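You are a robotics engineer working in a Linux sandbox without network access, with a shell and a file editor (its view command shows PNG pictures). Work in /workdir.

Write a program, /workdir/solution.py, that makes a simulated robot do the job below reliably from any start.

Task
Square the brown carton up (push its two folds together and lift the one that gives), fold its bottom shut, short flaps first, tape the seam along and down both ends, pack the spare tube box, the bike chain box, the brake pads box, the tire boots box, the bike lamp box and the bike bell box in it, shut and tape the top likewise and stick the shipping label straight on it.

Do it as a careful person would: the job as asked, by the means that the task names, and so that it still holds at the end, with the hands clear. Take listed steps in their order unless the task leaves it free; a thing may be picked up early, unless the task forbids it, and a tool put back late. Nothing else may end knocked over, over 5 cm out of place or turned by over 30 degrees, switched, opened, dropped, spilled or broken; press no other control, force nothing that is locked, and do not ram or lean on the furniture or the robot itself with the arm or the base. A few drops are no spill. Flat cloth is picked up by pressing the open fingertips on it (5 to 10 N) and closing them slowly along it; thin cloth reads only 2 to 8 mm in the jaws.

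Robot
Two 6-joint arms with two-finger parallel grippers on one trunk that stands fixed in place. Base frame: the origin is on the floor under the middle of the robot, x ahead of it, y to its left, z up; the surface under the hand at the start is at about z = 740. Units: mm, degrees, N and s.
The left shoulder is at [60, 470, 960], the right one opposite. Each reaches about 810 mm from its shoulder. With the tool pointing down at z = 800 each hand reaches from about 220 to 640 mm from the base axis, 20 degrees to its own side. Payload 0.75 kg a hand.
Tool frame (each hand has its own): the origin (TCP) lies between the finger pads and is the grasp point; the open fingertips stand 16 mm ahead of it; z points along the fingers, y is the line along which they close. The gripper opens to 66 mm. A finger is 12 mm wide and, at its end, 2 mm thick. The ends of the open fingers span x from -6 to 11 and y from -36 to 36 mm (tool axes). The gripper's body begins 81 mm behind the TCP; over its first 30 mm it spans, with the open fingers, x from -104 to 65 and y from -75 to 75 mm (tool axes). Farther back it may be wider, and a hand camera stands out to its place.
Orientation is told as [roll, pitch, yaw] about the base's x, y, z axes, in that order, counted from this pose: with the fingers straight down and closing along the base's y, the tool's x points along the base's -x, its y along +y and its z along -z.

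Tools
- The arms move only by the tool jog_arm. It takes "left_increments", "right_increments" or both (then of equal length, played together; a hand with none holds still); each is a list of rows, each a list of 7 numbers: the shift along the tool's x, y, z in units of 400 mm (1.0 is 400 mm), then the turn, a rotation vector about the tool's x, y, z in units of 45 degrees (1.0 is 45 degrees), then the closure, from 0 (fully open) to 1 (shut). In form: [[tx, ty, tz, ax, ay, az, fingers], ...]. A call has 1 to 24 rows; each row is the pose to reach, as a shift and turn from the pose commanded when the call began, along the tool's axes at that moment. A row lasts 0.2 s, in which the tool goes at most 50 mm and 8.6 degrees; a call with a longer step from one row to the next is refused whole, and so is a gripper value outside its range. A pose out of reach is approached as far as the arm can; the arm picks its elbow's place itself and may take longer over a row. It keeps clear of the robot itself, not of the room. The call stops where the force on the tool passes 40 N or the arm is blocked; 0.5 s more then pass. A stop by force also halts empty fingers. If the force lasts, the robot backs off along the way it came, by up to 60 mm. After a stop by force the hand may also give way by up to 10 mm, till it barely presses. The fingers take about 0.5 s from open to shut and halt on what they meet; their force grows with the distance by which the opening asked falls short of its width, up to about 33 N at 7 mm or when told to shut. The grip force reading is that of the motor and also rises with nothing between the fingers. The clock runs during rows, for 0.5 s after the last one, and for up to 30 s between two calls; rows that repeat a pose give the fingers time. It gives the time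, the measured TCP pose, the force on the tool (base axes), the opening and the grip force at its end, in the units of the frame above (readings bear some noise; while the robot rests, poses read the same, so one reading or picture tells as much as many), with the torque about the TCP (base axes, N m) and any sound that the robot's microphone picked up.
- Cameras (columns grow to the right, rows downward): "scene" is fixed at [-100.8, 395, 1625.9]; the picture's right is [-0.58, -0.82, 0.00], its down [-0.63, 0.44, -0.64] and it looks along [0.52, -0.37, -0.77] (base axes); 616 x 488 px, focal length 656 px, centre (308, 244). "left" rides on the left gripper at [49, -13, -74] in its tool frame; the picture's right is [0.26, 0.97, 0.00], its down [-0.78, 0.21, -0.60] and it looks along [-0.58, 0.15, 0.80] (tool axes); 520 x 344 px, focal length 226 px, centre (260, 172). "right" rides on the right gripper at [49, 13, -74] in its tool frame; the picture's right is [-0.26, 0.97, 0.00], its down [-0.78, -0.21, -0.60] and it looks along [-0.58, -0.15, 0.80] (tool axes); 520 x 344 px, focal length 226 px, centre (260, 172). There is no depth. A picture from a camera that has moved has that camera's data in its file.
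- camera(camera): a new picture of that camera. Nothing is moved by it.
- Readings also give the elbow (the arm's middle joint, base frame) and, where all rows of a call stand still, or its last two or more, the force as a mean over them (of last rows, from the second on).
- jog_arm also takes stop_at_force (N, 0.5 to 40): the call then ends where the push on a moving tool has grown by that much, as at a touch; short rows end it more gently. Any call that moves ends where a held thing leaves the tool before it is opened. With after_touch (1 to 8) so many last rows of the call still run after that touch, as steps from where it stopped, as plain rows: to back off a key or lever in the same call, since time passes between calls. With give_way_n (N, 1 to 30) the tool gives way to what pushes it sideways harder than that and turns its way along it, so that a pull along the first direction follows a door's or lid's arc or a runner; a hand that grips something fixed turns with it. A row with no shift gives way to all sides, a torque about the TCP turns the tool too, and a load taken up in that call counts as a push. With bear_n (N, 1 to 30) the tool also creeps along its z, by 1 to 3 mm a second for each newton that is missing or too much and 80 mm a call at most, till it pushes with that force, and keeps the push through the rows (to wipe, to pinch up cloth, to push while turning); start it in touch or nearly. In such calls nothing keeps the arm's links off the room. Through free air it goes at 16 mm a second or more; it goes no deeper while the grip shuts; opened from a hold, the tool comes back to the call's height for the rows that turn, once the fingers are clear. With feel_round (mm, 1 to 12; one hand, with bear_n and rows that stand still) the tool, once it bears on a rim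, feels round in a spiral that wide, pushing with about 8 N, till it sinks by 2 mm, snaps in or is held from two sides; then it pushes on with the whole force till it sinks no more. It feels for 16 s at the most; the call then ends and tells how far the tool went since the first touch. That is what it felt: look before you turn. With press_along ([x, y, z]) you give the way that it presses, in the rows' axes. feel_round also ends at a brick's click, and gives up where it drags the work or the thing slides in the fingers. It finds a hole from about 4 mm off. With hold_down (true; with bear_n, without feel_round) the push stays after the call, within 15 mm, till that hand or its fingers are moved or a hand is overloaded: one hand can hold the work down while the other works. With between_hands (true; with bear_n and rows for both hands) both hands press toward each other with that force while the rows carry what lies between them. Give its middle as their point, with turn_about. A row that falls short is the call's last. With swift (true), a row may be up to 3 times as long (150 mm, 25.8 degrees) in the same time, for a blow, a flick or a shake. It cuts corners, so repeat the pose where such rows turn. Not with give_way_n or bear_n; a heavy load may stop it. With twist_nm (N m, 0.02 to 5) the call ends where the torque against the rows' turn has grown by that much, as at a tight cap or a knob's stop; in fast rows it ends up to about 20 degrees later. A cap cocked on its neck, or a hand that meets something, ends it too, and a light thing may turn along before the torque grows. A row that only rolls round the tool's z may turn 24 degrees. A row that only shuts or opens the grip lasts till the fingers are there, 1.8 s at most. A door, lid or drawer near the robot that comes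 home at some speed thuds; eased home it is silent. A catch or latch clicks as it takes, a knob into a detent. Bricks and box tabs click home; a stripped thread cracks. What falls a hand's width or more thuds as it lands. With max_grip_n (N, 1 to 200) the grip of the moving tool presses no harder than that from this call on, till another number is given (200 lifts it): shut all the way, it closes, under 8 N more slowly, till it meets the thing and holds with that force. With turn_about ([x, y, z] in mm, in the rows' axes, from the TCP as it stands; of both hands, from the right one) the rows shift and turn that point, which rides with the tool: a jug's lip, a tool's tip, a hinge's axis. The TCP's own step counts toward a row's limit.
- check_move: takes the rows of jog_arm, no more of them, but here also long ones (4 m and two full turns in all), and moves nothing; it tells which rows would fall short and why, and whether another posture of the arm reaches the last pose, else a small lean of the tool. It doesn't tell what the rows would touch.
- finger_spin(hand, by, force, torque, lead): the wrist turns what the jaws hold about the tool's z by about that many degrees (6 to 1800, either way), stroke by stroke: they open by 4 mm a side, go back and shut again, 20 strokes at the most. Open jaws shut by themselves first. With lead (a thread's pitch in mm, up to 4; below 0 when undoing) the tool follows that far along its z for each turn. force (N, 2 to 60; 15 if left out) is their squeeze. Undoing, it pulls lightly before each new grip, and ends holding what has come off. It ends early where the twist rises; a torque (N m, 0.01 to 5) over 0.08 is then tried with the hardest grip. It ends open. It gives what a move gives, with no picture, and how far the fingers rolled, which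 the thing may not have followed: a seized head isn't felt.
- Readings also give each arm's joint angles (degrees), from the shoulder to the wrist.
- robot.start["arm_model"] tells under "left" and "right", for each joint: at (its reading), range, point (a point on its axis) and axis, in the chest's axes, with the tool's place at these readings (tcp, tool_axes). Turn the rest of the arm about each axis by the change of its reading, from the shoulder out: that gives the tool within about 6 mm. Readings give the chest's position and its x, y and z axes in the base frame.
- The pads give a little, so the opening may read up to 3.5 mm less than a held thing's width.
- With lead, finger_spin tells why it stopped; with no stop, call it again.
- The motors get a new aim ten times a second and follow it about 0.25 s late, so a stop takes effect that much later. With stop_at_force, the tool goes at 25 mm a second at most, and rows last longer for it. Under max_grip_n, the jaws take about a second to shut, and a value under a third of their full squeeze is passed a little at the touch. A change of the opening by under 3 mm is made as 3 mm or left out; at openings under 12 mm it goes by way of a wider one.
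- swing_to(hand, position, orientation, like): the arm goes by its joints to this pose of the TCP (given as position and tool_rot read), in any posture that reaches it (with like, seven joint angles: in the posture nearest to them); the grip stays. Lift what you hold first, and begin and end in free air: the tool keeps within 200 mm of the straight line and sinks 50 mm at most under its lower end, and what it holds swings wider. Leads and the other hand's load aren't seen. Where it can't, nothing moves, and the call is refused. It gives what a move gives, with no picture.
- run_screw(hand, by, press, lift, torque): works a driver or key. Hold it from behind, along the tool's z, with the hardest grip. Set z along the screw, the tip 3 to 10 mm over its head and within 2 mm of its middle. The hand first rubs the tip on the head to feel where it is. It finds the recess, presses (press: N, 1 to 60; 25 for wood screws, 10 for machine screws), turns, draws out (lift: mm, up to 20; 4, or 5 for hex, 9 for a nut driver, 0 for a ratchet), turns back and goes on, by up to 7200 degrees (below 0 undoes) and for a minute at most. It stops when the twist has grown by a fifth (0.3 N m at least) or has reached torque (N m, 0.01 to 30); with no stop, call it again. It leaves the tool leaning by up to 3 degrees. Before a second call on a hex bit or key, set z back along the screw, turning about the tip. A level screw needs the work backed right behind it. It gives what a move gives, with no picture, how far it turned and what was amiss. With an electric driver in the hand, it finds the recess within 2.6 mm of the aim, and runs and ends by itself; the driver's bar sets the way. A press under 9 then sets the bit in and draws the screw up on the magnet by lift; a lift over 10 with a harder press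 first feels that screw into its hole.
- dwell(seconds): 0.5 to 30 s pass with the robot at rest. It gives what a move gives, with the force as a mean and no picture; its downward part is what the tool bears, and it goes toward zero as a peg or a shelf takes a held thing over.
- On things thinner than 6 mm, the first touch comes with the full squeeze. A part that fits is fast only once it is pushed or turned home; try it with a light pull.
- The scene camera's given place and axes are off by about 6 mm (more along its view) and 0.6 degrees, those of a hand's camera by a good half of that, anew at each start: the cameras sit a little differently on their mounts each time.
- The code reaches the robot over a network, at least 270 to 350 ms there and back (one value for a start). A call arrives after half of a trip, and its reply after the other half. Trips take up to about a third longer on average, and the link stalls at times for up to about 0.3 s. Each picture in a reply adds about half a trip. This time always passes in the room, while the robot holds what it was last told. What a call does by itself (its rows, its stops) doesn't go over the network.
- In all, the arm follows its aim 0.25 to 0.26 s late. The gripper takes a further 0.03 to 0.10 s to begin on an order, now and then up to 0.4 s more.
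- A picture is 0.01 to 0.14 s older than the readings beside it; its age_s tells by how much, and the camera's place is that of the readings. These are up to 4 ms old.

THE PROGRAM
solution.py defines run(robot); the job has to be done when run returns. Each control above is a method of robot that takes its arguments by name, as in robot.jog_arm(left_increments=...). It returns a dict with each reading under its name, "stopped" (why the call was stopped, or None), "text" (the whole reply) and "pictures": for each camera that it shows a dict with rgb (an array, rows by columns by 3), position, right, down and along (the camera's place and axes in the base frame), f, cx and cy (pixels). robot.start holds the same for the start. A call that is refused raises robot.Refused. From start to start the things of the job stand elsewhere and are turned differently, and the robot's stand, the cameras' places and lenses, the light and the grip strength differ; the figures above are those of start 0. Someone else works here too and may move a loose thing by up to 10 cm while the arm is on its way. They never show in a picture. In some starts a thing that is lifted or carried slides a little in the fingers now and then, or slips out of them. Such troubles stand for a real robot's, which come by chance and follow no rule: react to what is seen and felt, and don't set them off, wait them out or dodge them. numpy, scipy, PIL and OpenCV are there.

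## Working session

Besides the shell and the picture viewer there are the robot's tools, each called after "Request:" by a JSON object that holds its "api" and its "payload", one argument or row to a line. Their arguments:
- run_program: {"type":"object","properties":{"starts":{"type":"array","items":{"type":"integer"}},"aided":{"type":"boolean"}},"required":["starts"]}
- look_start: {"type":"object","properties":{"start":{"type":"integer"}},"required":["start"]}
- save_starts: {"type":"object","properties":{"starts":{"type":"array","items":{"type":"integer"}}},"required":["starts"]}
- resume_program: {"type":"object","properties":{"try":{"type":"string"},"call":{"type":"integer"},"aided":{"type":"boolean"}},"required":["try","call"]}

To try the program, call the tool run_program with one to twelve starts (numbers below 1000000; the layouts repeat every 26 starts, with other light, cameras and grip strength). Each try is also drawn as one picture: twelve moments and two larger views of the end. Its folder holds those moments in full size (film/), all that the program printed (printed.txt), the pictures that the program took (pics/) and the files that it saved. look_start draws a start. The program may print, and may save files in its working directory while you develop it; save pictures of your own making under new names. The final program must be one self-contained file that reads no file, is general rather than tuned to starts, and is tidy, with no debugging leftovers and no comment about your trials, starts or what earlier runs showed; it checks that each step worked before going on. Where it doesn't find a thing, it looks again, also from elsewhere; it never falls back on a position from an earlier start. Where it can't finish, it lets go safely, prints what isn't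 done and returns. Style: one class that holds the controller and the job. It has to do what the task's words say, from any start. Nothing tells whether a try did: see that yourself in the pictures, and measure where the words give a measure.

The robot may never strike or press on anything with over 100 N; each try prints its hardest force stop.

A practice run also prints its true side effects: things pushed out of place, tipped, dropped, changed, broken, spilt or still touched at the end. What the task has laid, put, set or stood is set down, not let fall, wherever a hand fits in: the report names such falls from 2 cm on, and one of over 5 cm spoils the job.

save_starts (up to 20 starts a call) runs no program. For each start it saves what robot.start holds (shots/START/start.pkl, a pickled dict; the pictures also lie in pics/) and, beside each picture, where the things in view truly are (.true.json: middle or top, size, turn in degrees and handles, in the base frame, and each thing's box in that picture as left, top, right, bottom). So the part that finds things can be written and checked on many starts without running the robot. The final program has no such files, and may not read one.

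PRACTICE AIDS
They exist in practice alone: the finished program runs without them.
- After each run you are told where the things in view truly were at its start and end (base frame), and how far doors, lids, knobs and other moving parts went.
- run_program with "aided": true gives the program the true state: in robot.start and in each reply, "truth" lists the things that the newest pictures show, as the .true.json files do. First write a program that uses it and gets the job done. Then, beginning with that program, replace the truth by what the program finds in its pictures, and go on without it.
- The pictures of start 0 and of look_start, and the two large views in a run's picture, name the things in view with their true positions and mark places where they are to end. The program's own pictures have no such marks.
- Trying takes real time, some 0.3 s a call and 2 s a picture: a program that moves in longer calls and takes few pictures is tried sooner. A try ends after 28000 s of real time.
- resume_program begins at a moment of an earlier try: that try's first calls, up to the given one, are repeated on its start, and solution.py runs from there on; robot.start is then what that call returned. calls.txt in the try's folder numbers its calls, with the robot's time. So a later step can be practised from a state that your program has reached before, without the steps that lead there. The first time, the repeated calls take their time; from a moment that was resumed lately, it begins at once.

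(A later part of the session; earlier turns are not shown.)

```bash
cd /workdir && cat src/p3_job.py | head -620
```

```text
    # ----------------------------------------------------------------------------------------- handling the carton

    def set_carton(self, carton, flaps=None):
        """Notes the carton's pose and the angles of its upper flaps."""
        self.carton, self.flaps = carton, self.flaps if flaps is None else np.array(flaps, float)
        flaps = [flap_block(carton, out, angle) for out, angle in zip(SIDES, self.flaps)]
        load = [block(self.inside() @ T, [0, 0, 0], BOXES[name]) for name, T in self.packed.items()]
        self.things.update(zip(CARTON, (wall_blocks(carton, self.depth), flaps[:2], flaps[2:], load)))

    def set_flaps(self, axis, angle):
        self.set_carton(self.carton, np.where(np.dot(SIDES, axis), angle, self.flaps))

    def pair(self, axis):
        """The angles of the two upper flaps that face along this axis."""
        return self.flaps[np.dot(SIDES, axis) != 0]

    def inside(self):
        """The carton's frame that the boxes' places are given in."""
        return moved(self.carton, [0, 0, 180 * (self.carton[0, 0] < self.carton[1, 0])])

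    def sides(self, axis):
        """Which of the carton's two sides along this axis each hand takes."""
        left = axis if (self.carton[:3, :3] @ axis)[1] > 0 else -axis
        return {'left': left, 'right': -left}

    def approach(self, planner, closure):
        """Brings both hands up to the carton by planner()'s plans; anew, if it has been moved meanwhile."""
        certain = False
        for _ in range(5):
            plans, was = planner(), self.flat if self.carton is None else self.carton
            self.set_grip(closure)
            self.both(plans)
            if certain or self.carton_stays():
                return plans
            certain = alike(was, self.find_carton(), 6, 3)
        raise RuntimeError('the carton does not stay in its place')

    def plan_carry(self, frames, axis, depth, along=0):
        plans, carton = {}, [b for name in CARTON for b in self.things[name]]
        for hand, out in self.sides(axis).items():
            ways, aside = {}, along * (out @ axis)
            for swing, flip in itertools.product(range(-180, 180, 15), (1, -1)):
                stops = [(frames[0], 30), *((frame, 0) for frame in frames), (frames[-1], 30)]
                grip = on_wall(frames[0], out, depth, swing, flip, 0, aside, self.skew)
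                if grip[2, 2] < 0.1 and distance(place(grip, hand_shape(hand, 0, 25)), carton) > 1:
                    ways[swing, flip] = [on_wall(T, out, depth, swing, flip, off, aside, self.skew) for T, off in stops]
            plans[hand] = self.plan(hand, ways, self.world(*CARTON))
            plans[hand].frames, plans[hand].out = frames, out
        return plans

    def carry(self, planner, force):
        """Squeezes the carton between the fingertips and takes it through the frames that planner() has chosen."""
        plans = self.approach(planner, 1)
        first, *_, last = plans['left'].frames

        def squeeze(part, frame, newtons, **pace):
            outward = {hand: frame[:3, :3] @ plan.out for hand, plan in plans.items()}
            self.go({hand: plan.path[part] for hand, plan in plans.items()}, rate=4,
                    push={hand: -newtons * outward[hand] for hand in HANDS}, **pace)
            if sum(self.lag(hand) @ outward[hand] for hand in HANDS) > 20:
                raise RuntimeError('the carton is not between the hands')

        squeeze(1, first, 0, speed=6)
        squeeze(1, first, force, rows=3)
        self.doubt = last
        squeeze(slice(2, -2), last, force, speed=12)
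        squeeze(-2, last, force, speed=10, hold=2)
        self.set_carton(last)
        self.doubt = first
        squeeze(-2, last, 0, rows=3)
        squeeze(-1, last, 0, speed=10)
        if self.find_carton()[:3, 2] @ last[:3, 2] < 0.5:
            raise RuntimeError('the carton has not turned with the hands')

    def plan_slide(self, goal):
        """The longest part of the way to the goal that one easy grip can do."""
        goal = moved(goal, [0, 0, 180 * (goal[:3, 0] @ self.carton[:3, 0] < 0)])
        options = []
        for part, along in itertools.product((1, 0.7, 0.45), (0, 30, -30, 55, -55)):
            frames = [blend(self.carton, goal, u) for u in np.linspace(0, part, 6)]
            for axis in (X, Y):
                if abs((frames[3][:3, :3] @ axis)[1]) > 0.45:
                    with contextlib.suppress(RuntimeError):
                        plans = self.plan_carry(frames, axis, 40, along)
                        options.append((min(plan.score for plan in plans.values()), plans))
                        if options[-1][0] > 6:
                            return plans
        if not options:
            raise RuntimeError('the hands find no grip to slide the carton')
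        return max(options, key=lambda option: option[0])[1]

    def fitness(self, carton, planner):
        """How well the carton would stand there: clear of other things and of the edge, and with easy plans."""
        was = self.carton
        self.set_carton(carton)
        try:
            footing = carton[0, 3] - self.edge - max(np.abs(carton[0, :2]) * [70, 85])
            hull = np.vstack([place(T, shell(*np.c_[-half, half], 25)) for name in CARTON for T, half in self.things[name]])
            score = min(footing, distance(hull, self.world(*CARTON, 'table', 'drop')))
            return min([score] + [plan.score for plan in planner().values()]) if score > 0 else score
        except RuntimeError:
            return -20
        finally:
            self.set_carton(was)

    def slide_for(self, planner, ys, yaws):
        """Slides the standing carton to a place that suits planner()'s plans; the first y and yaw are preferred."""
        goal, best = self.carton, self.fitness(self.carton, planner) + 6
        for i, j, k in sorted(np.ndindex(len(ys), len(yaws), 4), key=sum):
            if best > 14:
                break
            x = max(400, self.edge + max(np.abs(cos_sin(yaws[j])) * [100, 118])) + (0, -12, -24, 20)[k]
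            spot = pose([x, ys[i], self.carton[2, 3]], rz(yaws[j]))
            goal, best = max((goal, best), (spot, self.fitness(spot, planner)), key=lambda option: option[1])
        for _ in range(7):
            if alike(self.carton, goal, 5, 2) or self.fitness(self.carton, planner) > min(8, best - 3):
                return
            self.carry(lambda: self.plan_slide(goal), 8 if self.packed else 4)
        raise RuntimeError('the carton does not slide to its place')

    def plan_tip(self, y, depth):
        """To lift the carton by its ends, at its centre of mass, tip it forward by a quarter turn and set it down."""
        now = self.carton
        middle = place(now, -depth * Z)
        corners = shell((-HALF_W, HALF_W), (-HALF_L, HALF_L), (-self.depth, self.rise()), 300)
        about = now[:3, :3] @ self.sides(Y)['left']
        turned = [turn(now, rot(about * angle), middle) for angle in np.linspace(0, 90, 10)]
        sunk = [TABLE - place(frame, corners)[:, 2].min() for frame in turned]
        over = np.array([self.station, y, middle[2]]) - middle
        frames = [now] + [shift(frame, over * i / 9 + Z * (max(sunk) + 12)) for i, frame in enumerate(turned)]
        frames.append(shift(turned[-1], over + Z * sunk[-1]))
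        return self.plan_carry(frames, Y, depth)

    def stand_up(self):
        """Tips the lying carton so that its bottom is up."""
        if self.carton[2, 2] < 0.5:
            self.carry(lambda: self.plan_tip(-36, WALL / 2), 10)

    def turn_over(self):
        """Tips the carton twice more, onto its taped bottom."""
        planner = functools.partial(self.plan_tip, -13, 62)
        if self.carton[2, 2] > 0.5:
            self.slide_for(planner, (-13, -35, 10), (0,))
        while self.carton[2, 2] > -0.5:
            self.carry(planner, 10)
        self.depth, self.skew = WALL + 4, -self.skew
        self.set_carton(self.carton @ pose(-WALL * Z, ry(180)), np.zeros(4))

    def plan_splay(self):
        plans = {}

        def pinch(out, angle, reach, side, flip):
            return flap_frame(self.carton, out, angle) @ pose([reach, 0, 0], rz(side) @ axes(-X, flip * Y))

        for hand, out in self.sides(X).items():
            now = self.pair(X)[int(out[0] < 0)]
            marks = [(now, 125), *((angle, 70) for angle in np.linspace(now, -80, 8)), (-48, 70), (-48, 115)]
            ways = {way: [pinch(out, *mark, *way) for mark in marks]
                    for way in itertools.product(range(-45, 46, 15), (1, -1))}
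            plans[hand] = self.plan(hand, ways, self.world('long flaps'), 40)
        return plans

    def splay(self):
        """Pinches the long flaps by their edges and bends them out till they stay so, to give the hand room."""
        plans = self.approach(self.plan_splay, 0.4)
        self.go({hand: plan.path[1] for hand, plan in plans.items()}, 8)
        self.go(grip={hand: 1 for hand in HANDS}, hold=4)
        for i in range(2, 9):
            self.go({hand: plan.path[i] for hand, plan in plans.items()}, 6, 3)
        self.wait(30)
        self.go({hand: plan.path[-2] for hand, plan in plans.items()}, 6, 3)
        self.go(grip={hand: 0.4 for hand in HANDS}, hold=3)
        self.go({hand: plan.path[-1] for hand, plan in plans.items()}, 8)
        self.set_flaps(X, SPLAYED)
        self.find_carton()
        if max(self.pair(X)) > -25:
            raise RuntimeError('the long flaps do not stay open')

    def rise(self):
        """How far the upper flaps stand over the rim."""
        return 3 if min(self.flaps) > 75 else FLAP * cos_sin(np.abs(self.flaps).min())[0]

    def plan_drag(self):
        """To drag the flat carton to where the fingers have most room beside its folds."""
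        blocks = self.world('table', 'flat', 'drop', 'back', 'wall')
        fingers = np.vstack([place(T, hand_shape(hand, 0, 0)) for _, *shape in ((0, 2, 0, 0, (29, 26), 8), *SQUARING[1:8:2])
                             for hand, T in on_folds(np.eye(4), *shape).items()])
        fingers, sheet = fingers[fingers[:, 2] < 90], shell((-131, 131), (-275, 115), (0, 12), 26)

        def room(flat):
            return min(distance(place(flat, fingers), blocks), 18)

        def merit(goal):
            way = min(distance(place(frame, sheet), blocks) for frame in between(self.flat, goal, 4))
            return room(goal) + 2 * min(way, 5) - abs(yaw_of(goal)) / 3 - norm(goal[:2, 3] - [self.station, 35]) / 20

        goal = max((pose([self.station + x, y, TABLE], rz(yaw)) for x in range(-15, 46, 15) for y in range(-20, 81, 8)
                    for yaw in range(-15, 16, 5)), key=merit)
        frames, plans = [self.flat, *between(self.flat, goal, 4)], {}
        for hand, y in (('left', 60), ('right', -110)):
            ways = {}
            for yaw, tilt, flip in itertools.product(range(-60, 61, 20), (10, 45), (1, -1)):
                on = touching(np.array([0, y, 10]), Z, chisel(rz(yaw) @ Y * -SIDE[hand], tilt, flip))
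                ways[yaw, tilt, flip] = [shift(frames[0] @ on, 40 * Z), *(f @ on for f in frames), shift(goal @ on, 40 * Z)]
            plans[hand] = self.plan(hand, ways, self.world('flat'))
            plans[hand].goal = goal
            plans[hand].needed = room(self.flat) < min(5, room(goal) - 6) or not alike(self.flat, goal, 30, 12)
        return plans

    def make_room(self):
        """Drags the flat carton under the fingertips till its folds lie free and square to the robot."""
        for _ in range(4):
            if not self.plan_drag()['left'].needed:
                return
            plans = self.approach(self.plan_drag, 1)
            self.go({hand: plan.path[1] for hand, plan in plans.items()}, 6)
            self.go(push={hand: -7 * Z for hand in HANDS}, rows=3)
            self.go({hand: plan.path[2:-1] for hand, plan in plans.items()}, 6, 2,
                    push={hand: 3 * unit(plan.path[-1][:3, 3] - plan.path[0][:3, 3]) - 7 * Z for hand, plan in plans.items()})
            self.go(push={hand: np.zeros(3) for hand in HANDS}, rows=3)
            self.go({hand: plan.path[-1] for hand, plan in plans.items()}, 10)
            self.set_flat(plans['left'].goal)
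            self.find_carton()

    def push_folds(self):
        """Pushes the folds together, lifts the right one, and bends the walls past square till they stay square."""
        opened = max(2, self.opened)
        tilts = [np.interp(opened, (45, 60, 75, 85), both) for both in ((29, 29, 34, 45), (26, 33, 42, 48))]

        def planner():
            near, last = on_folds(self.flat, opened, 0, 0, tilts, 8), on_folds(self.flat, 90, 0, 70, (47, 55))
            return {hand: self.plan(hand, {0: [shift(near[hand], 70 * Z), near[hand], last[hand]]}, [], least=-10)
                    for hand in HANDS}

        def move(force, *shape):
            goal = on_folds(flat, *shape)
            line = unit(place(goal['left'], TIP) - place(goal['right'], TIP))
            self.go(goal, 8, 3, push={'left': -force * line, 'right': force * line})
            if (self.lag('left') - self.lag('right')) @ line > 14:
                raise RuntimeError('a finger has slipped off its fold')

        self.approach(planner, 1)
        flat, along, near = self.flat, self.flat[:3, 1], on_folds(self.flat, opened, 0, 0, tilts, 8)
        self.opened = opened
        self.go({hand: shift(near[hand], 20 * Z) for hand in HANDS}, 15)
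        self.go(near, 6)
        self.go(on_folds(flat, opened, 0, 0, tilts), 3)
        if opened < 5:
            for force in (8, 13, 17):
                self.go(on_folds(flat, 2), push={'left': -force * along, 'right': force * along}, rows=3)
                self.go(on_folds(flat, 5), rows=3)
            self.go(on_folds(flat, 14), 4)
        for stage in SQUARING:
            if stage[1] > opened:
                move(*stage)
        self.wait(30)
        for angle, rocked, tilt in ((125, 28, 55), (110, 13, 55), (100, 4, 51), (90, 0, 47), (75, 0, 47)):
            move(0, angle, rocked, 70, (tilt, 55))
        self.set_flat(shift(flat, -70 * along), 90)
        self.go({'left': [shift(self.aim('left'), 12 * along), shift(self.aim('left'), 30 * along + 100 * Z)],
                 'right': shift(self.aim('right'), -25 * along + 40 * Z)}, 12)

    def square_up(self):
        if self.opened < 78:
            if not self.opened:
                self.make_room()
            self.push_folds()
            self.find_carton()
        if self.opened < 78:
            raise RuntimeError('the carton does not stay square')
        del self.things['flat']
        self.skew = self.opened - 90
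        self.set_carton(self.flat @ pose([-WALL / 2, -80 * cos_sin(self.opened)[0], HALF_W], axes(-X, Z)))

    def fold_marks(self, axis):
        """Stage by stage: the flap's angle, the inner finger's distance from the hinge, the hand's tilt, gap and stand-off."""
        short = axis is Y
        first, last = min(*self.pair(axis), 30), (148 if self.packed else 162) if short else 90
< truncated lines 279-323 >
... HANDS})
            bear(i)
        self.wait(30)
        self.set_flaps(axis, TUCKED if short else FOLDED)
        self.go({hand: [T for T, mark in zip(plan.path, marks) if not mark[3]][-2::-1] for hand, plan in plans.items()}, 8,
                push={hand: np.zeros(3) for hand in HANDS})
        self.go({hand: self.aim(hand) @ pose([0, 0, -70]) for hand in HANDS}, 15)
        self.find_carton()
        if min(self.pair(axis)) < (78 if short else 38):
            raise RuntimeError('a flap does not stay folded')

    def shut(self):
        """Folds the short flaps in, then the long ones over them."""
        if min(self.pair(Y)) < 78:
            if max(self.pair(X)) > 14:
                self.slide_for(self.plan_splay, (0, 25, -25), (-50, 50))
                self.splay()
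            self.fold(Y)
        self.fold(X)

    # ------------------------------------------------------------------------------------------------- packing

    def set_box(self, name, box):
        self.boxes[name], self.things[name] = box, [block(box, [0, 0, 0], BOXES[name])]

    def plan_box(self, name, goal, over):
        """The grip that suits both the box where it lies and its goal: the plans for taking it and setting it down.

        A box that is hard to reach is taken askew; it turns into line as the fingers shut.
        """
        length, width, _ = BOXES[name]
        blocks, options = self.world(name, 'table', 'drop'), []
        for skews, lean, along in itertools.product(([0], [-12, 12]), (0, 8, 14, 20, 26, 35, 45), (0, 0.1, 0.2, -0.2)):
            if any(skews) and max([0] + [option[0] for option in options]) > 4:
                break
            grip = box_grip(name, lean, along * length)
            grips = {(end, skew): moved(self.boxes[name], [0, 0, end]) @ turn(grip, rz(skew), grip[:3, 3])
                     for end in (0, 180) for skew in skews}
            with contextlib.suppress(RuntimeError):
                take = self.plan('left', {key: [shift(T, 90 * Z + 25 * T[:3, 0]), T] for key, T in grips.items()}, blocks, 66, 12)
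                put = self.plan('left', {0: [shift(goal @ grip, over * Z), goal @ grip]}, blocks, width + 8, 12)
                options.append((min(put.score, take.score) - abs(along) * length / 4 - max(skews) / 4, take, put))
        if not options:
            raise RuntimeError(f'there is no way to move the {name}')
        return max(options, key=lambda option: option[0])

    def hover(self, name, goal, over):
        """Brings the open hand over the box and looks at it from there. Gives the plans for moving it."""
        see = functools.partial(self.see_box, name)
        for _ in range(4):
            was, (_, take, put) = self.boxes[name], self.plan_box(name, goal, over)
            self.set_grip(0, 'left')
            self.travel('left', take.q)
            self.find(name, see, 'left', [self.shoot('left')])
            if alike(was, self.boxes[name], 8, 5):
                take.path = [self.boxes[name] @ inv(was) @ T for T in take.path]
                self.travel('left', take.q)
                return take, put
        raise RuntimeError(f'the {name} does not stay in its place')

    def move_box(self, name, goal, over):
        arm, width, (take, put) = self.arms['left'], BOXES[name][1], self.hover(name, goal, over)

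        def check():
            if abs(self.gap('left') + 1 - width) > 5:
                raise RuntimeError(f'the {name} is not in the fingers')

        def set_down(plan):
            if self.gap('left') > 10:
                self.go({'left': shift(plan.path[1], 25 * Z)}, 12)
                self.go({'left': plan.path[1]}, 4, hold=1)
            arm.cargo = arm.load = None
            self.go(grip={'left': 1 - (width + 8) / 66}, hold=4, max_grip_n=200)
            self.go({'left': shift(self.aim('left'), 30 * Z)}, 6)

        self.go({'left': shift(take.path[1], 35 * Z)}, 20)
        self.go({'left': take.path[1]}, 6, hold=1)
        self.go(grip={'left': 1}, hold=7, max_grip_n=12)
        held = inv(self.where('left')) @ self.boxes[name]
        try:
            check()
            arm.cargo, arm.load = place(held, shell(*np.outer(BOXES[name], [-0.5, 0.5]), 20)), (0.12, held[:3, 3])
            del self.things[name]
            self.go({'left': shift(take.path[1], 90 * Z)}, 12)
            check()
            self.travel('left', put.q)
            self.confirm_carton('right')
            check()
            set_down(put)
        except RuntimeError:
            if self.gap('left') > 10 and not alike(self.aim('left'), take.path[1], 100, 10):
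                self.travel('left', take.q)
            set_down(take)
            self.set_box(name, self.boxes[name])
            raise
        self.go({'left': shift(put.path[1], 60 * Z)}, 20)
        arrived = self.shows_box(self.shoot('left'), name, goal)
        self.go({'left': put.path[0]}, 20)
        if not arrived:
            raise RuntimeError(f'the {name} is not where it was set down')

    def ease_of_box(self, name, start, goal, over):
        """The score of moving a box from start to goal."""
        was, self.boxes[name] = self.boxes[name], start
        try:
            return self.plan_box(name, goal, over)[0]
        except RuntimeError:
            return -20
        finally:
            self.boxes[name] = was

    def bring_nearer(self, name):
        """Sets a box down where a grip that suits its place in the carton can take it."""
        blocks, shape = self.world(name, 'table', 'drop'), shell(*np.outer(BOXES[name], [-0.5, 0.5]), 20)
        spots = [pose([x, y, TABLE + BOXES[name][2] / 2], rz(yaw)) for x in self.station + np.arange(-30, 150, 30)
                 for y in range(170, 500, 30) for yaw in (0, -30)]
        for spot in sorted(spots, key=lambda T: abs(T[0, 3] - 450) / 20 - min(distance(place(T, shape), blocks), 45))[:25]:
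            if self.ease_of_box(name, spot, *self.berth(name)) > 4 and self.ease_of_box(name, self.boxes[name], spot, 90) > -15:
                self.move_box(name, spot, 90)
                self.set_box(name, spot)
                return

    def berth(self, name):
        """Where a box is let go in the carton, and from how far above it comes; at the ends the hand has to lean."""
        (x, y, floor), (_, width, height) = STOWAGE[name], BOXES[name]
        tilt = 25 * np.sign(y)
        c, s = cos_sin(abs(tilt))
        return self.inside() @ pose([x, y, floor + 1.5 + height / 2 * c + width / 2 * s], rx(tilt)), 85 - floor

    def stow(self, name):
        if self.ease_of_box(name, self.boxes[name], *self.berth(name)) < 2:
            self.bring_nearer(name)
        self.move_box(name, *self.berth(name))
        self.packed[name] = pose(STOWAGE[name] + BOXES[name][2] / 2 * Z)
        self.set_carton(self.carton)
        self.check_box(name)

    def open_up(self):
        def planner():
            plans = self.plan_splay()
            splayed = [flap_block(self.carton, out, SPLAYED * abs(out[0])) for out in (X, -X, Y, -Y)] + self.things['walls']
            for name, box in self.boxes.items():
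                ways = {end: [moved(box, [0, 0, end]) @ box_grip(name, 8, 0)] for end in (0, 180)}
                plans[name, 'put'] = self.plan('left', {0: [self.berth(name)[0] @ box_grip(name, 8, 0)]}, [])
                if distance(box[None, :3, 3], splayed) < 150 and box[0, 3] < 540:
                    plans[name, 'take'] = self.plan('left', ways, splayed, 66)
            return plans

        self.slide_for(planner, (0, 25, -25, 50), (-50, -45, -55))
        self.splay()

    # -------------------------------------------------------------------------------------------------- taping

    def plan_gun(self):
        """The right arm's postures high over, just over and on the handle of the gun as it lies."""
        blocks, best = self.world('gun', 'table', 'drop'), SimpleNamespace(score=-2, postures=None)
        for skew in sorted(range(-15, 16, 3), key=abs):
            for q in inverse('right', self.gun @ gun_grip(40, GRIP_X, GRIP_Z, skew)):
                if best.score < 16 - abs(skew) / 3:
                    postures = [nudged('right', q, by * Z - back * self.gun[:3, 0]) for by, back in ((170, 10), (60, 15))] + [q]
                    room = min(distance(place(forward('right', p), hand_shape('right', 56, 0)), blocks) for p in postures)
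                    score = min(1.5 * room, 16) - abs(skew) / 3
                    if score > best.score and room > 2 and spare_range(np.array(postures) - self.arms['right'].offset) > 5:
                        best = SimpleNamespace(score=score, postures=postures)
        if best.postures is None:
            raise RuntimeError('the tape gun is out of reach')
        return best

    def take_gun(self):
        """Grips the gun's handle close to the roll, so that its end comes to rest under the hand, and lifts it."""
        self.set_grip(0, 'right')
        for _ in range(4):
            was = self.gun
            self.travel('right', self.plan_gun().postures[0])
            self.find('tape gun', self.see_gun, 'right', [self.shoot('right'), self.shoot('scene')])
            if alike(was, self.gun, 8, 4):
                break
        high, over, on = self.plan_gun().postures
        self.set_grip(0.15, 'right')
        self.travel('right', high)
        self.bend('right', over, 20)
        self.bend('right', on, 6)
        self.go(grip={'right': 1}, hold=5)
        self.hold_gun(HELD)
        del self.things['gun']
        self.bend('right', over, 6)
        self.bend('right', high, 14)
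        self.look_at_gun()

    def put_gun_back(self):
        self.gun = self.gun_home
        high, over, on = self.plan_gun().postures
        if self.gap('right') > 10:
            self.travel('right', high)
            self.bend('right', over, 14)
            self.bend('right', on, 5)
        self.hold_gun(None)
        self.go(grip={'right': 0.15}, hold=5)
        if self.aim('right')[2, 3] < TABLE + 60:
            self.bend('right', over, 10)
            self.bend('right', high, 20)
        self.things['gun'] = gun_blocks(self.gun)

    def hold_gun(self, held):
        """Notes the gun's pose in the right hand's frame."""
        arm, self.held = self.arms['right'], held
        if held is None:
            arm.load, arm.contact, arm.cargo = None, TIP, None
            return
        arm.load, arm.contact = (0.3, place(held, [10, 0, 0])), place(held, ROLLER)
        arm.cargo = np.vstack([place(T, shell(*np.c_[-half, half], 20)) for T, half in gun_blocks(held)])

    def seam(self):
        """The frame on the shut carton whose y runs along the seam to the left."""
        return shift(moved(self.carton, [0, 0, 180 * (self.carton[1, 1] < 0)]), 1.5 * Z)

    def on_seam(self, y, z, nod):
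        """The right hand with the gun's roller at that place along and over the seam."""
        top = self.seam()
        return gun_pose(place(top, [0, y, z]), top[:3, 1], nod) @ inv(HELD if self.held is None else self.held)

    def plan_tape(self):
        """The gun's course, and how the left hand holds the long flaps down ahead of it and beside it."""
        top, blocks = self.seam(), self.world(*CARTON)
        ahead = {(tilt, y): [tip_at(place(top, [0, y + back, z]), fork(-top[:3, 1], tilt))
                             for back, z in ((60, 70), (0, 80), (0, 3))] for tilt, y in ((25, 90), (35, 90), (45, 90), (48, 98))}
        beside = {(y, yaw, flip): [touching(place(top, [52, y, 0]), Z, chisel(rz(yaw) @ -top[:3, 0], 47, flip), off)
                                   for off in (50, 0)] for y in (-30, 0, 30) for yaw in range(0, 61, 15) for flip in (1, -1)}
        plans = {'gun': self.plan('right', {0: [self.on_seam(*mark) for mark in COURSE]}, self.world(*CARTON, 'gun'), least=-4)}
        for name, ways, gap, marks in (('ahead', ahead, 66, COURSE[:1]), ('beside', beside, 0, COURSE[5:8])):
            hands = dense([self.on_seam(*mark) for mark in marks])[::2]
            other = [b for T, q in zip(hands, trace('right', hands, plans['gun'].q))
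                     for b in arm_blocks('right', q) + gun_blocks(T @ HELD)]
            plans[name] = self.plan('left', ways, blocks + other, gap)
        return plans

    def press_top(self, plan, closure):
        """The left hand bears on the long flaps."""
        self.set_grip(closure, 'left')
        self.travel('left', plan.q)
        self.go({'left': plan.path[1:]}, 8)
        self.go(push={'left': -14 * Z}, rows=3)

    def tape(self):
        """Lays one strip up the far end, along the seam and down the near end, and cuts it there."""
        top, plans = self.seam(), self.plan_tape()
        along = top[:3, 1]

        def roll(marks, forward, down, speed=5):
            self.go({'right': [self.on_seam(*mark) for mark in marks]}, speed, 3, push={'right': forward * along - down * Z})
            self.feel_gun()

        self.park('left')
        self.travel('right', plans['gun'].q)
        self.confirm_carton('left')
        self.press_top(plans['ahead'], 0)
        self.set_flaps(X, 90)
        self.sounds.clear()
        for force in (10, 11, 13):
            roll(COURSE[1:2], 0, 0, 15)
            self.look_at_gun()
            roll(COURSE[2:3], 0, 0, 3)
            roll(COURSE[2:3], force, 0)
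            if self.heard('rip'):
                break
        else:
            raise RuntimeError('the tape does not stick')
        roll([(-END, 2, FAR - 4)], force, -2)
        roll([(-END, 14, FAR - 10)], 4, -2, 3)
        roll([(-END + 6, 20, 20), (-106, 18, 15)], 0, 0, 3)
        self.look_at_gun()
        roll([(-102, 12, 8)], 2, 10, 2)
        roll([(-30, 12, -8)], 2, 10)
        held = self.aim('left')
        self.go({'left': shift(held, 15 * Z)}, 5, push={'left': np.zeros(3)})
        self.go({'left': [shift(held, 50 * along + 25 * Z), shift(held, 100 * along + 60 * Z)]}, 15)
        self.press_top(plans['beside'], 1)
        roll([(20, 12, -20)], 2, 11)
        roll([(60, 12, -30)], 2, 11)
        roll([(100, 12, -40)], 1, 12)
        roll([(HALF_L - 4, 12, -42)], 0, 12, 3)
        roll([(HALF_L - 2, 13, -48)], 0, 0, 1)
        roll([(HALF_L + 4, 15, NEAR)], 0, 0, 3)
        roll([(END + 4, 8, NEAR)], 0, 0, 3)
        roll([(END + 2, -4, NEAR)], 0, 0, 3)
        laid = self.heard('rip')
        roll([(END, -5, NEAR)], -9, 0, 1)
        roll([(END, -20, NEAR)], -9, 1)
        _, y, z = place(inv(top) @ self.where('right') @ self.held, ROLLER)
        last = -20 - (TAB + z - 1.15 * (END - y))
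        roll([(END, last, NEAR)], -9, 1, 3)
        whole = not self.heard('snap')
        for nod in (-50, -45, -40, -35, -30, -25):
            roll([(END + max(0, nod + 38) * 0.4, last + 5, nod)], -5, 0)
        roll(COURSE[9:], 0, 0, 10)
        self.go({'left': plans['beside'].path[0]}, 10, push={'left': np.zeros(3)})
        if not (whole and self.heard('rip') > laid > 11):
            raise RuntimeError('the tape has not run off the roll all the way')
```

```bash
cd /workdir && sed -n 275,326p src/p3_job.py
```

```text
    def fold_marks(self, axis):
        """Stage by stage: the flap's angle, the inner finger's distance from the hinge, the hand's tilt, gap and stand-off."""
        short = axis is Y
        first, last = min(*self.pair(axis), 30), (148 if self.packed else 162) if short else 90
        marks = [(angle, 70 + min(angle, 0) / 5, np.interp(angle, [-50, 0, 45], [82, 68, 44]), 64, off)
                 for angle, off in ((first, 45), (first, 4), *((a, 0) for a in (-30, -10, 10, 20, 32, 45) if a > first))]
        for angle in (*range(45, last - 4, 15), last):
            reach = np.interp(angle, [60, 120], [68, 38])
            marks.append((angle, reach, np.interp(angle, [45, 90, 130, 160], [43, 30, 12, -8]) if short else 45, 0, 0))
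        return marks

    def plan_fold(self, axis):
        plans = {}
        for hand, out in self.sides(axis).items():
            inward, ways = -self.carton[:3, :3] @ out, {}
            for side, flip in itertools.product((-32, -24, -16, -8, 0, 8, 16, 24, 32), (1, -1)):
                ways[side, flip] = []
                for angle, reach, tilt, gap, off in self.fold_marks(axis):
                    flap, R = flap_frame(self.carton, out, angle), chisel(inward, tilt, flip) @ ry(side)
                    T = touching(place(flap, [reach, 0, 1.5]), flap[:3, 2], R, off)
                    ways[side, flip].append(T @ pose([0, -flip * gap / 2, 0]))
            plans[hand] = self.plan(hand, ways, self.world('walls', 'load', 'short flaps', *(['long flaps'] if out[0] else [])))
        return plans

    def fold(self, axis):
        """Folds a pair of flaps in and holds them; the short ones go far in, so that they stay under the long ones.

        While the creases are stiff the hands are open: their lower fingers keep the carton between them.
        """
        short, planner = axis is Y, functools.partial(self.plan_fold, axis)

        def bear(i, more=0):
            angle, reach, *_ = marks[i]
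            force = more + (1000 if short else 1550) * np.interp(angle, [-30, 10, 30, 60], [0.1, 0.25, 0.25, 0.2]) / reach
            inward = {hand: -flap_frame(self.carton, out, angle)[:3, 2] for hand, out in self.sides(axis).items()}
            self.go({hand: plan.path[i] for hand, plan in plans.items()}, 6, push={hand: force * inward[hand] for hand in HANDS})
            return max(self.lag(hand) @ inward[hand] for hand in HANDS) < 10

        if self.packed:
            self.slide_for(planner, (0, -25, 25), (-40, -25, 0) if short else (-52, -58, -48))
        else:
            self.slide_for(planner, *(((-25, 0, -50), (0, -15, 15)) if short else ((-105, -80, -50, -20), (50, 56, 62, 45))))
        plans, marks = self.approach(planner, 0), self.fold_marks(axis)
        self.go({hand: plan.path[1] for hand, plan in plans.items()}, 10)
        for i in range(2, len(marks)):
            if marks[i][3] < marks[i - 1][3]:
                if not any(bear(i - 1, more) for more in (0, 2, 4, 6)):
                    raise RuntimeError('a flap does not give')
                self.go(grip={hand: 1 for hand in HANDS})
            bear(i)
        self.wait(30)
        self.set_flaps(axis, TUCKED if short else FOLDED)
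```

```bash
cd /workdir && sed -n 620,780p src/p3_job.py; cat devjob.py
```

```text
            raise RuntimeError('the tape has not run off the roll all the way')

    # ------------------------------------------------------------------------------------------------ the label

    def plan_peel(self):
        label = self.label
        ahead, ways = label[:3, 0], {}
        for dip, side, flip in itertools.product((25, 35, 40), range(-60, 61, 10), (1, -1)):
            R = rot(dip * label[:3, 1]) @ rz(side) @ chisel(ahead, 90, flip)
            grip = tip_at(place(label, [-LABEL[0] / 2 + 12, 0, 0]), R)
            ways[dip, side, flip] = [shift(grip, up * Z - back * ahead)
                                     for back, up in ((16, 45), (16, 0), (0, 0), (0, 12), (0, 30), (10, 55), (20, 90), (20, 140))]
        for dip, side, least in ((35, 0, 8), (35, 20, 8), (35, 40, 6), (40, 60, 4), (40, 60, 0)):
            with contextlib.suppress(RuntimeError):
                some = {key: way for key, way in ways.items() if key[0] <= dip and abs(key[1]) <= side}
                return self.plan('right', some, self.world('feeder', 'label'), 24, least=least)
        raise RuntimeError('the label is out of reach')

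    def take_label(self):
        """Pinches the label's free end and peels it off its feeder."""
        for _ in range(4):
            was = self.label
            shot = self.face('right', was[:3, 3], [[x, y, -1] for x in (0, 0.5, 1) for y in (-0.5, 0)], 260)
            self.find('label', self.see_label, 'right', [shot])
            if alike(was, self.label, 8, 4):
                break
        plan = self.plan_peel()
        self.set_grip(0.62, 'right')
        self.travel('right', plan.q)
        self.go({'right': plan.path[1:3]}, 5, hold=1)
        self.go({'right': plan.path[3]}, 6, grip={'right': 0.85})
        self.go(grip={'right': 1}, hold=4)
        self.go({'right': plan.path[4:]}, 4)
        del self.things['label']
        self.pinch = label_grip(*plan.key[1:])
        self.arms['right'].cargo = place(inv(self.pinch), np.vstack(label_parts() + label_parts(10, 6)))

    def plan_stick(self, pinch):
        """The right hand's arc that lays the label down from its far end, and the left hand's way of pressing it."""
        spot, blocks = self.seam() @ pose([LABEL_X, 0, 0]), self.world(*CARTON)
        arc = [spot @ pose(LABEL[0] / 2 * Y - 101 * rx(-angle) @ Y) @ pinch for angle in (40, 30, 20, 12, 5)]
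        ways = {(yaw, flip): [spot @ touching(y * Y, Z, chisel(rz(yaw) @ -Y, 47, flip), off)
                              for y, off in ((44, 50), (44, 0), (-44, 0))]
                for yaw in (-30, -15, 0, 15, 30) for flip in (1, -1)}
        return {'left': self.plan('left', ways, blocks), 'right': self.plan('right', {0: [shift(arc[0], 50 * Z), *arc]}, blocks)}

    def lay_label(self):
        """Brings the label over the carton, turns it into line with the seam and lays it down."""
        arm = self.arms['right']
        self.travel('right', self.plan_stick(self.pinch)['right'].q)
        hanging = self.look_at_label(self.where('right') @ inv(self.pinch))
        if hanging is None:
            arm.cargo = None
            raise RuntimeError('the label is not in the fingers')
        self.pinch = inv(hanging) @ self.where('right')
        self.confirm_carton('left')
        plans = self.plan_stick(self.pinch)
        self.travel('right', plans['right'].q)
        self.go({'right': plans['right'].path[1]}, 5)
        arm.cargo = None
        self.go({'right': plans['right'].path[2:]}, 3)
        return plans['left']

    def press_label(self, plan):
        """Holds the label down while the right hand lets go of it, and presses it on all over."""
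        spot, held = self.seam() @ pose([LABEL_X, 0, 0]), self.aim('right')
        dabs = [(0, 44), (0, 22), (0, 0), (0, -22), (0, -44), (26, -44), (-26, -44), (-26, 0), (26, 0), (26, 44), (-26, 44)]
        self.set_grip(1, 'left')
        self.travel('left', plan.q)
        for i, (x, y) in enumerate(dabs):
            on = touching(place(spot, [x, y, 0]), Z, plan.path[0][:3, :3])
            self.go({'left': shift(on, 14 * Z)}, 12)
            self.go({'left': on}, 4)
            self.go(push={'left': -9 * Z}, rows=3, hold=2)
            if i == 0:
                self.go(grip={'right': 0.85}, hold=4)
                self.go({'right': [shift(held, -30 * spot[:3, 1]), shift(held, -70 * spot[:3, 1] + 30 * Z)]}, 4)
                self.park('right')
            self.go({'left': shift(on, 14 * Z)}, 5, push={'left': np.zeros(3)})
        self.go({'left': shift(on, 60 * Z)}, 12)

    def check_label(self):
        shots = self.watch()
        self.find('carton', self.see_carton, 'left', shots)
        spot = self.seam() @ pose([LABEL_X, 0, 0], rz(90))
        label, _ = self.locate(shots, corners([block(np.eye(4), [0, 0, 0], [*LABEL, 0.4])]), ['white'], spot[2, 3], spot)
        self.note_fit('stuck', _, [yaw_of(label) - yaw_of(spot), *(label - spot)[:2, 3]] if _ else [0])
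        if label is None or abs(wrap(yaw_of(label) - yaw_of(spot), 180)) > 6 or norm((label - spot)[:2, 3]) > 25:
            raise RuntimeError('the label does not lie straight on the carton')

    # ----------------------------------------------------------------------------------------------------- the job

    def seal(self):
        self.slide_for(lambda: {**self.plan_tape(), 'take': self.plan_gun()}, (-120, -135, -105, -150), (45, 40, 50, 35))
        self.take_gun()
        self.tape()
        self.park('left')
        self.put_gun_back()
        self.find_carton()
        if min(self.pair(X)) < 78:
            raise RuntimeError('the tape does not hold the flaps down')
        self.set_carton(self.carton, [TUCKED, TUCKED, 90, 90])

    def tidy_gun(self):
        """Makes sure that the tape gun lies where it was found."""
        for _ in range(3):
            self.find('tape gun', self.see_gun, 'right', self.watch())
            if alike(self.gun, self.gun_home, 35, 23):
                return
            self.take_gun()
            self.put_gun_back()
        raise RuntimeError('the tape gun is not back in its place')

    def stick_label(self):
        if self.arms['right'].cargo is None:
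            pinch = label_grip(*self.plan_peel().key[1:])
            self.slide_for(lambda: self.plan_stick(pinch), (-40, -80, 0), (0, 20, -20, 40))
            self.take_label()
        self.press_label(self.lay_label())

    def retreat(self):
        """Stops pushing, lets go of the carton, puts the gun back, and draws both hands clear."""
        self.go(push={hand: np.zeros(3) for hand in HANDS}, rows=3)
        for hand, arm in self.arms.items():
            if arm.cargo is None and self.room(hand, arm.q, self.world()) < 40:
                self.set_grip(min(arm.grip, 0.85), hand)
                with contextlib.suppress(RuntimeError):
                    self.bend(hand, nudged(hand, arm.q, 45 * Z - 55 * self.aim(hand)[:3, 2]), 10)
        self.park('left')
        if self.held is not None:
            self.put_gun_back()
        self.park()

    def attempt(self, step, tries=4):
        """Does a step; if it goes wrong, draws back, looks at the carton and begins it again."""
        for _ in range(tries - 1):
            try:
                return step()
            except RuntimeError as trouble:
                self.trouble(trouble)
                self.retreat()
                self.find_carton()
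        return step()

    def steps_of_job(self):
        yield 'survey', self.survey
        yield 'square', self.square_up
        yield 'tip', self.stand_up
        yield 'shut1', self.shut
        yield 'tape1', self.seal
        yield 'over', self.turn_over
        yield 'open', self.open_up
        for name in STOWAGE:
            yield name.split()[1], functools.partial(self.stow, name)
        yield 'look', self.find_carton
        yield 'shut2', self.shut
        yield 'tape2', self.seal
        yield 'label', self.stick_label
        yield 'gun', self.tidy_gun
        yield 'check', self.check_label
import pickle, os, sys, time, traceback, json
import job
from job import *
np.set_printoptions(precision=1, suppress=True, linewidth=200)
I4=np.eye(4)
SKIP=('last_truth','robot','reading','logf','truth','n','verbose','t0')
class Dev(Packer):
    def __init__(s,robot,state=None):
        s.logf=open('log.txt','a'); s.n=0; s.truth={}; s.verbose=1; s.t0=time.time(); s.frame=I4; s.tag=''; s.done=[]
        if 'left_position' not in robot.start: robot.start=robot.dwell(seconds=.5); s.n=1
        super().__init__(robot); s.note(robot.start)
        if state:
            st=pickle.load(open('/workdir/runs/'+state+'.pkl','rb')); s.n+=st.pop('calls'); s.__dict__.update(st); s.log('resumed',state)
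    def log(s,*a): print(*a,file=s.logf,flush=True)
    def state(s): return dict({k:v for k,v in s.__dict__.items() if k not in SKIP},calls=s.n)
    def save(s,name):
        pickle.dump(s.state(),open(name+'.pkl','wb')); s.log('SAVED',name,'call',s.n,'t %d real %d'%(s.reading['t'],time.time()-s.t0))
    def note(s,r):
        for t in r.get('truth',[]): s.truth[t['name']]=t
    def call(s,name,**k):
        s.n+=1
        if name!='camera' and s.truth.get('_seen'): s.truth={}
        try: r=super().call(name,**k)
        except s.robot.Refused as e: s.n-=1; name=='swing_to' or s.log('  refused',name,e); raise
        s.note(r)
        if r.get('heard') and name!='jog_arm': s.log('  heard',name,r['heard'])
        if name=='camera':
            s.truth['_seen']={'name':''}; s.last_truth=s.truth
            cam=k['camera']; pickle.dump(dict(pic=r['pictures'][cam],r={k:v for k,v in s.reading.items() if k not in('pictures','truth')},truth=r.get('truth'),cam=cam,tag=s.tag or s.stack(),state=s.state()),open('shot_%04d_%s.pkl'%(s.n,cam),'wb'))
        return r
    def stack(s):
        f=sys._getframe(1); out=[]
        while f:
            if f.f_code.co_filename.endswith('/job.py') and f.f_code.co_name not in ('shoot','<lambda>','<listcomp>','attempt','watch','send','follow','go','call'): out.append(f.f_code.co_name)
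            f=f.f_back
        return '<'.join(out[:2])
    def status(s,h):
        if h=='right' and s.held is not None and s.carton is not None:
            return 'roller[%d %d %d]'%tuple(np.round(place(inv(s.seam())@s.where(h)@s.held,ROLLER)))+'g%.1f'%s.gap(h)+' T%.2f'%norm(s.reading['right_ft_torque'])
        A,C=s.where(h),s.aim(h); f=lambda v:' '.join('%d'%round(x) for x in v)
        return '%s[%s]e[%s]F[%s]'%(h[0],f(place(A,TIP)),f(A[:3,3]-C[:3,3]),f(s.reading[h+'_wrist_force']))+('g%.1f'%s.gap(h) if 0.2<s.gap(h)<64 else '')
    def send(s,steps,options):
        k=len(s.sounds)
        try: return super().send(steps,options)
        finally:
            if s.verbose: s.log('#%d'%s.n,s.stack().split('<')[0],*[s.status(h) for h in steps],*s.sounds[k:])
    def trouble(s,e): s.log('TROUBLE',s.n,str(e)[:150],[f.name for f in traceback.extract_tb(e.__traceback__) if f.filename.endswith('/job.py')][1:5]); s.see('trouble')
    def note_fit(s,a,share,x): s.log('   fit',s.stack(),a,'%.2f'%share,np.array(x))
    def approach(s,*a):
        r=super().approach(*a); s.log('  plans',s.stack(),{h:(p.key,round(p.score)) for h,p in r.items()}); return r
    def slide_for(s,planner,*a):
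        super().slide_for(planner,*a); s.log('  at %d,%d,%d = %d'%(*s.carton[:2,3],wrap(yaw_of(s.carton),180),s.fitness(s.carton,planner)))
    def angles(s):
        return ' '.join('%s=%d'%(''.join(w[0] if w!='back' else 'k' for w in n.split()[2:]),t['now']) for n,t in sorted(s.truth.items()) if 'now' in t)
    def true_carton(s,S=None):
        S=s.carton if S is None else S
        P=np.array([t['pivot'] if 'flap' in n else t['centre'] for n,t in s.truth.items() if n.startswith('brown carton') and 'inside' not in n])
        if S is None or len(P)<3: return None
        P=place(s.frame,P)
        M=np.array([o*(81.5 if o[0] else 116.5)+Z*z for o in (X,-X,Y,-Y) for z in ((0,-50.5,-101) if o[0] else (-3.5,-50.5,-97.5))]); c=place(S,-50.5*Z)
        f=lambda x:turn(shift(S,[x[0],x[1],x[3]]),rz(x[2]),c+[x[0],x[1],0])
        def res(x):
            D=P[:,None]-place(f(x),M); return D[np.arange(len(P)),norm(D,axis=2).argmin(1)].ravel()
        r=min((least_squares(res,[0,0,a,0]) for a in (0,-25,25)),key=lambda r:r.cost); return f(r.x),r.x,np.sqrt(np.mean(r.fun**2))
    def cmp(s,name,T,period=180,turn=0):
        t=s.truth.get(name)
        if t and T is not None: s.log('  true',name,'off',place(s.frame,t['centre'])[:2]-T[:2,3],'%.1f'%wrap(t['yaw']+turn+yaw_of(s.frame)-yaw_of(T),period),'z',t['centre'][2],'tilt',t.get('tilt'))
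    def find_carton(s):
        was=s.flat if s.carton is None else s.carton
        r=super().find_carton(); s.log('  carton',r[:3,3],'from expected',r[:2,3]-was[:2,3],'%.1f'%wrap(rotvec(r[:3,:3]@was[:3,:3].T)[2],180))
        if s.carton is None: s.cmp('brown carton',s.flat,180,90); s.log('  opened %.1f'%s.opened,s.angles())
        else: c=s.true_carton(); s.log('  true',s.angles(),'' if c is None else 'off %s %.1f'%(c[1],c[2]),'| seen skew %.1f'%s.skew,s.flaps)
        return r
    def survey(s):
        super().survey(); t=s.truth.get('brown carton')
        if t: s.frame=s.flat@inv(pose([*t['centre'][:2],TABLE],rz(t['yaw']+90)))
        s.log('  offsets',*[a.offset for a in s.arms.values()],'edge',s.edge,'flat',s.flat[:2,3],'%.0f'%yaw_of(s.flat))
    def see_box(s,n,shots): r=super().see_box(n,shots); r and s.cmp(n,s.boxes[n]); return r
    def see_gun(s,shots): r=super().see_gun(shots); r and s.cmp('red tape gun',s.gun); return r
    def see_label(s,shots): r=super().see_label(shots); r and s.cmp('shipping label',s.label,180,90); return r
    def see(s,tag='',cam='scene',*what):
        s.tag=tag; s.call('camera',camera=cam); s.tag=''
        c=s.true_carton(); g=s.truth.get('red tape gun'); G=s.held is not None and s.where('right')@s.held
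        s.log('  see',s.n,tag,s.angles() if s.held is None else ' '.join(a for a in s.angles().split() if 'f' in a and a[0] in 'kf'),'' if c is None else 'off %s %.1f'%(c[1],c[2]),*(['gun',G[:3,:3].T@(place(s.frame,g['centre'])-G[:3,3]),'%.1f'%(g['tilt']-np.degrees(np.arccos(G[2,2])))] if g and s.held is not None else []),*[(n,s.truth[n]['centre'],s.truth[n]['yaw'],s.truth[n]['tilt']) for n in s.truth if any(w in n for w in what)])
    def debug(s,tag):
        if tag=='carried': s.see(tag,'left')
        elif CFG.get('debug'): s.see(tag,'scene')
        if s.stack().startswith('stick_label'): s.see(tag,'left'); s.see(tag,'right')
    if not hasattr(Packer,'look_at_gun'):
        def look_at_gun(s):
            for c in ('right','left','scene'): s.see('gun',c)
    if not hasattr(Packer,'check_box'):
        def check_box(s,n):
            s.truth=s.last_truth
            for m in BOXES:
                t=s.truth.get(m)
                if t and m in s.packed: B=s.inside()@s.packed[m]; s.log('  in',m,place(inv(B)@s.frame,t['centre']),round(wrap(t['yaw']-yaw_of(B),180)),t['tilt'],t['foot_top_z'])
CFG=json.load(open('/workdir/cfg.json'))
def run(robot):
    d=Dev(robot,CFG.get('resume'))
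    try:
        for name,step in d.steps_of_job():
            if name in d.done: continue
            d.log('==',name); d.attempt(step,CFG.get('tries',4)); d.done.append(name); d.save(name)
            if name==CFG.get('until'): break
    except Exception:
        e=sys.exc_info()[1]; d.log('FAILED',d.n,repr(e)[:200],['%s:%d'%(f.name,f.lineno) for f in traceback.extract_tb(e.__traceback__) if f.filename.endswith('/job.py')]); d.see('failed')
```

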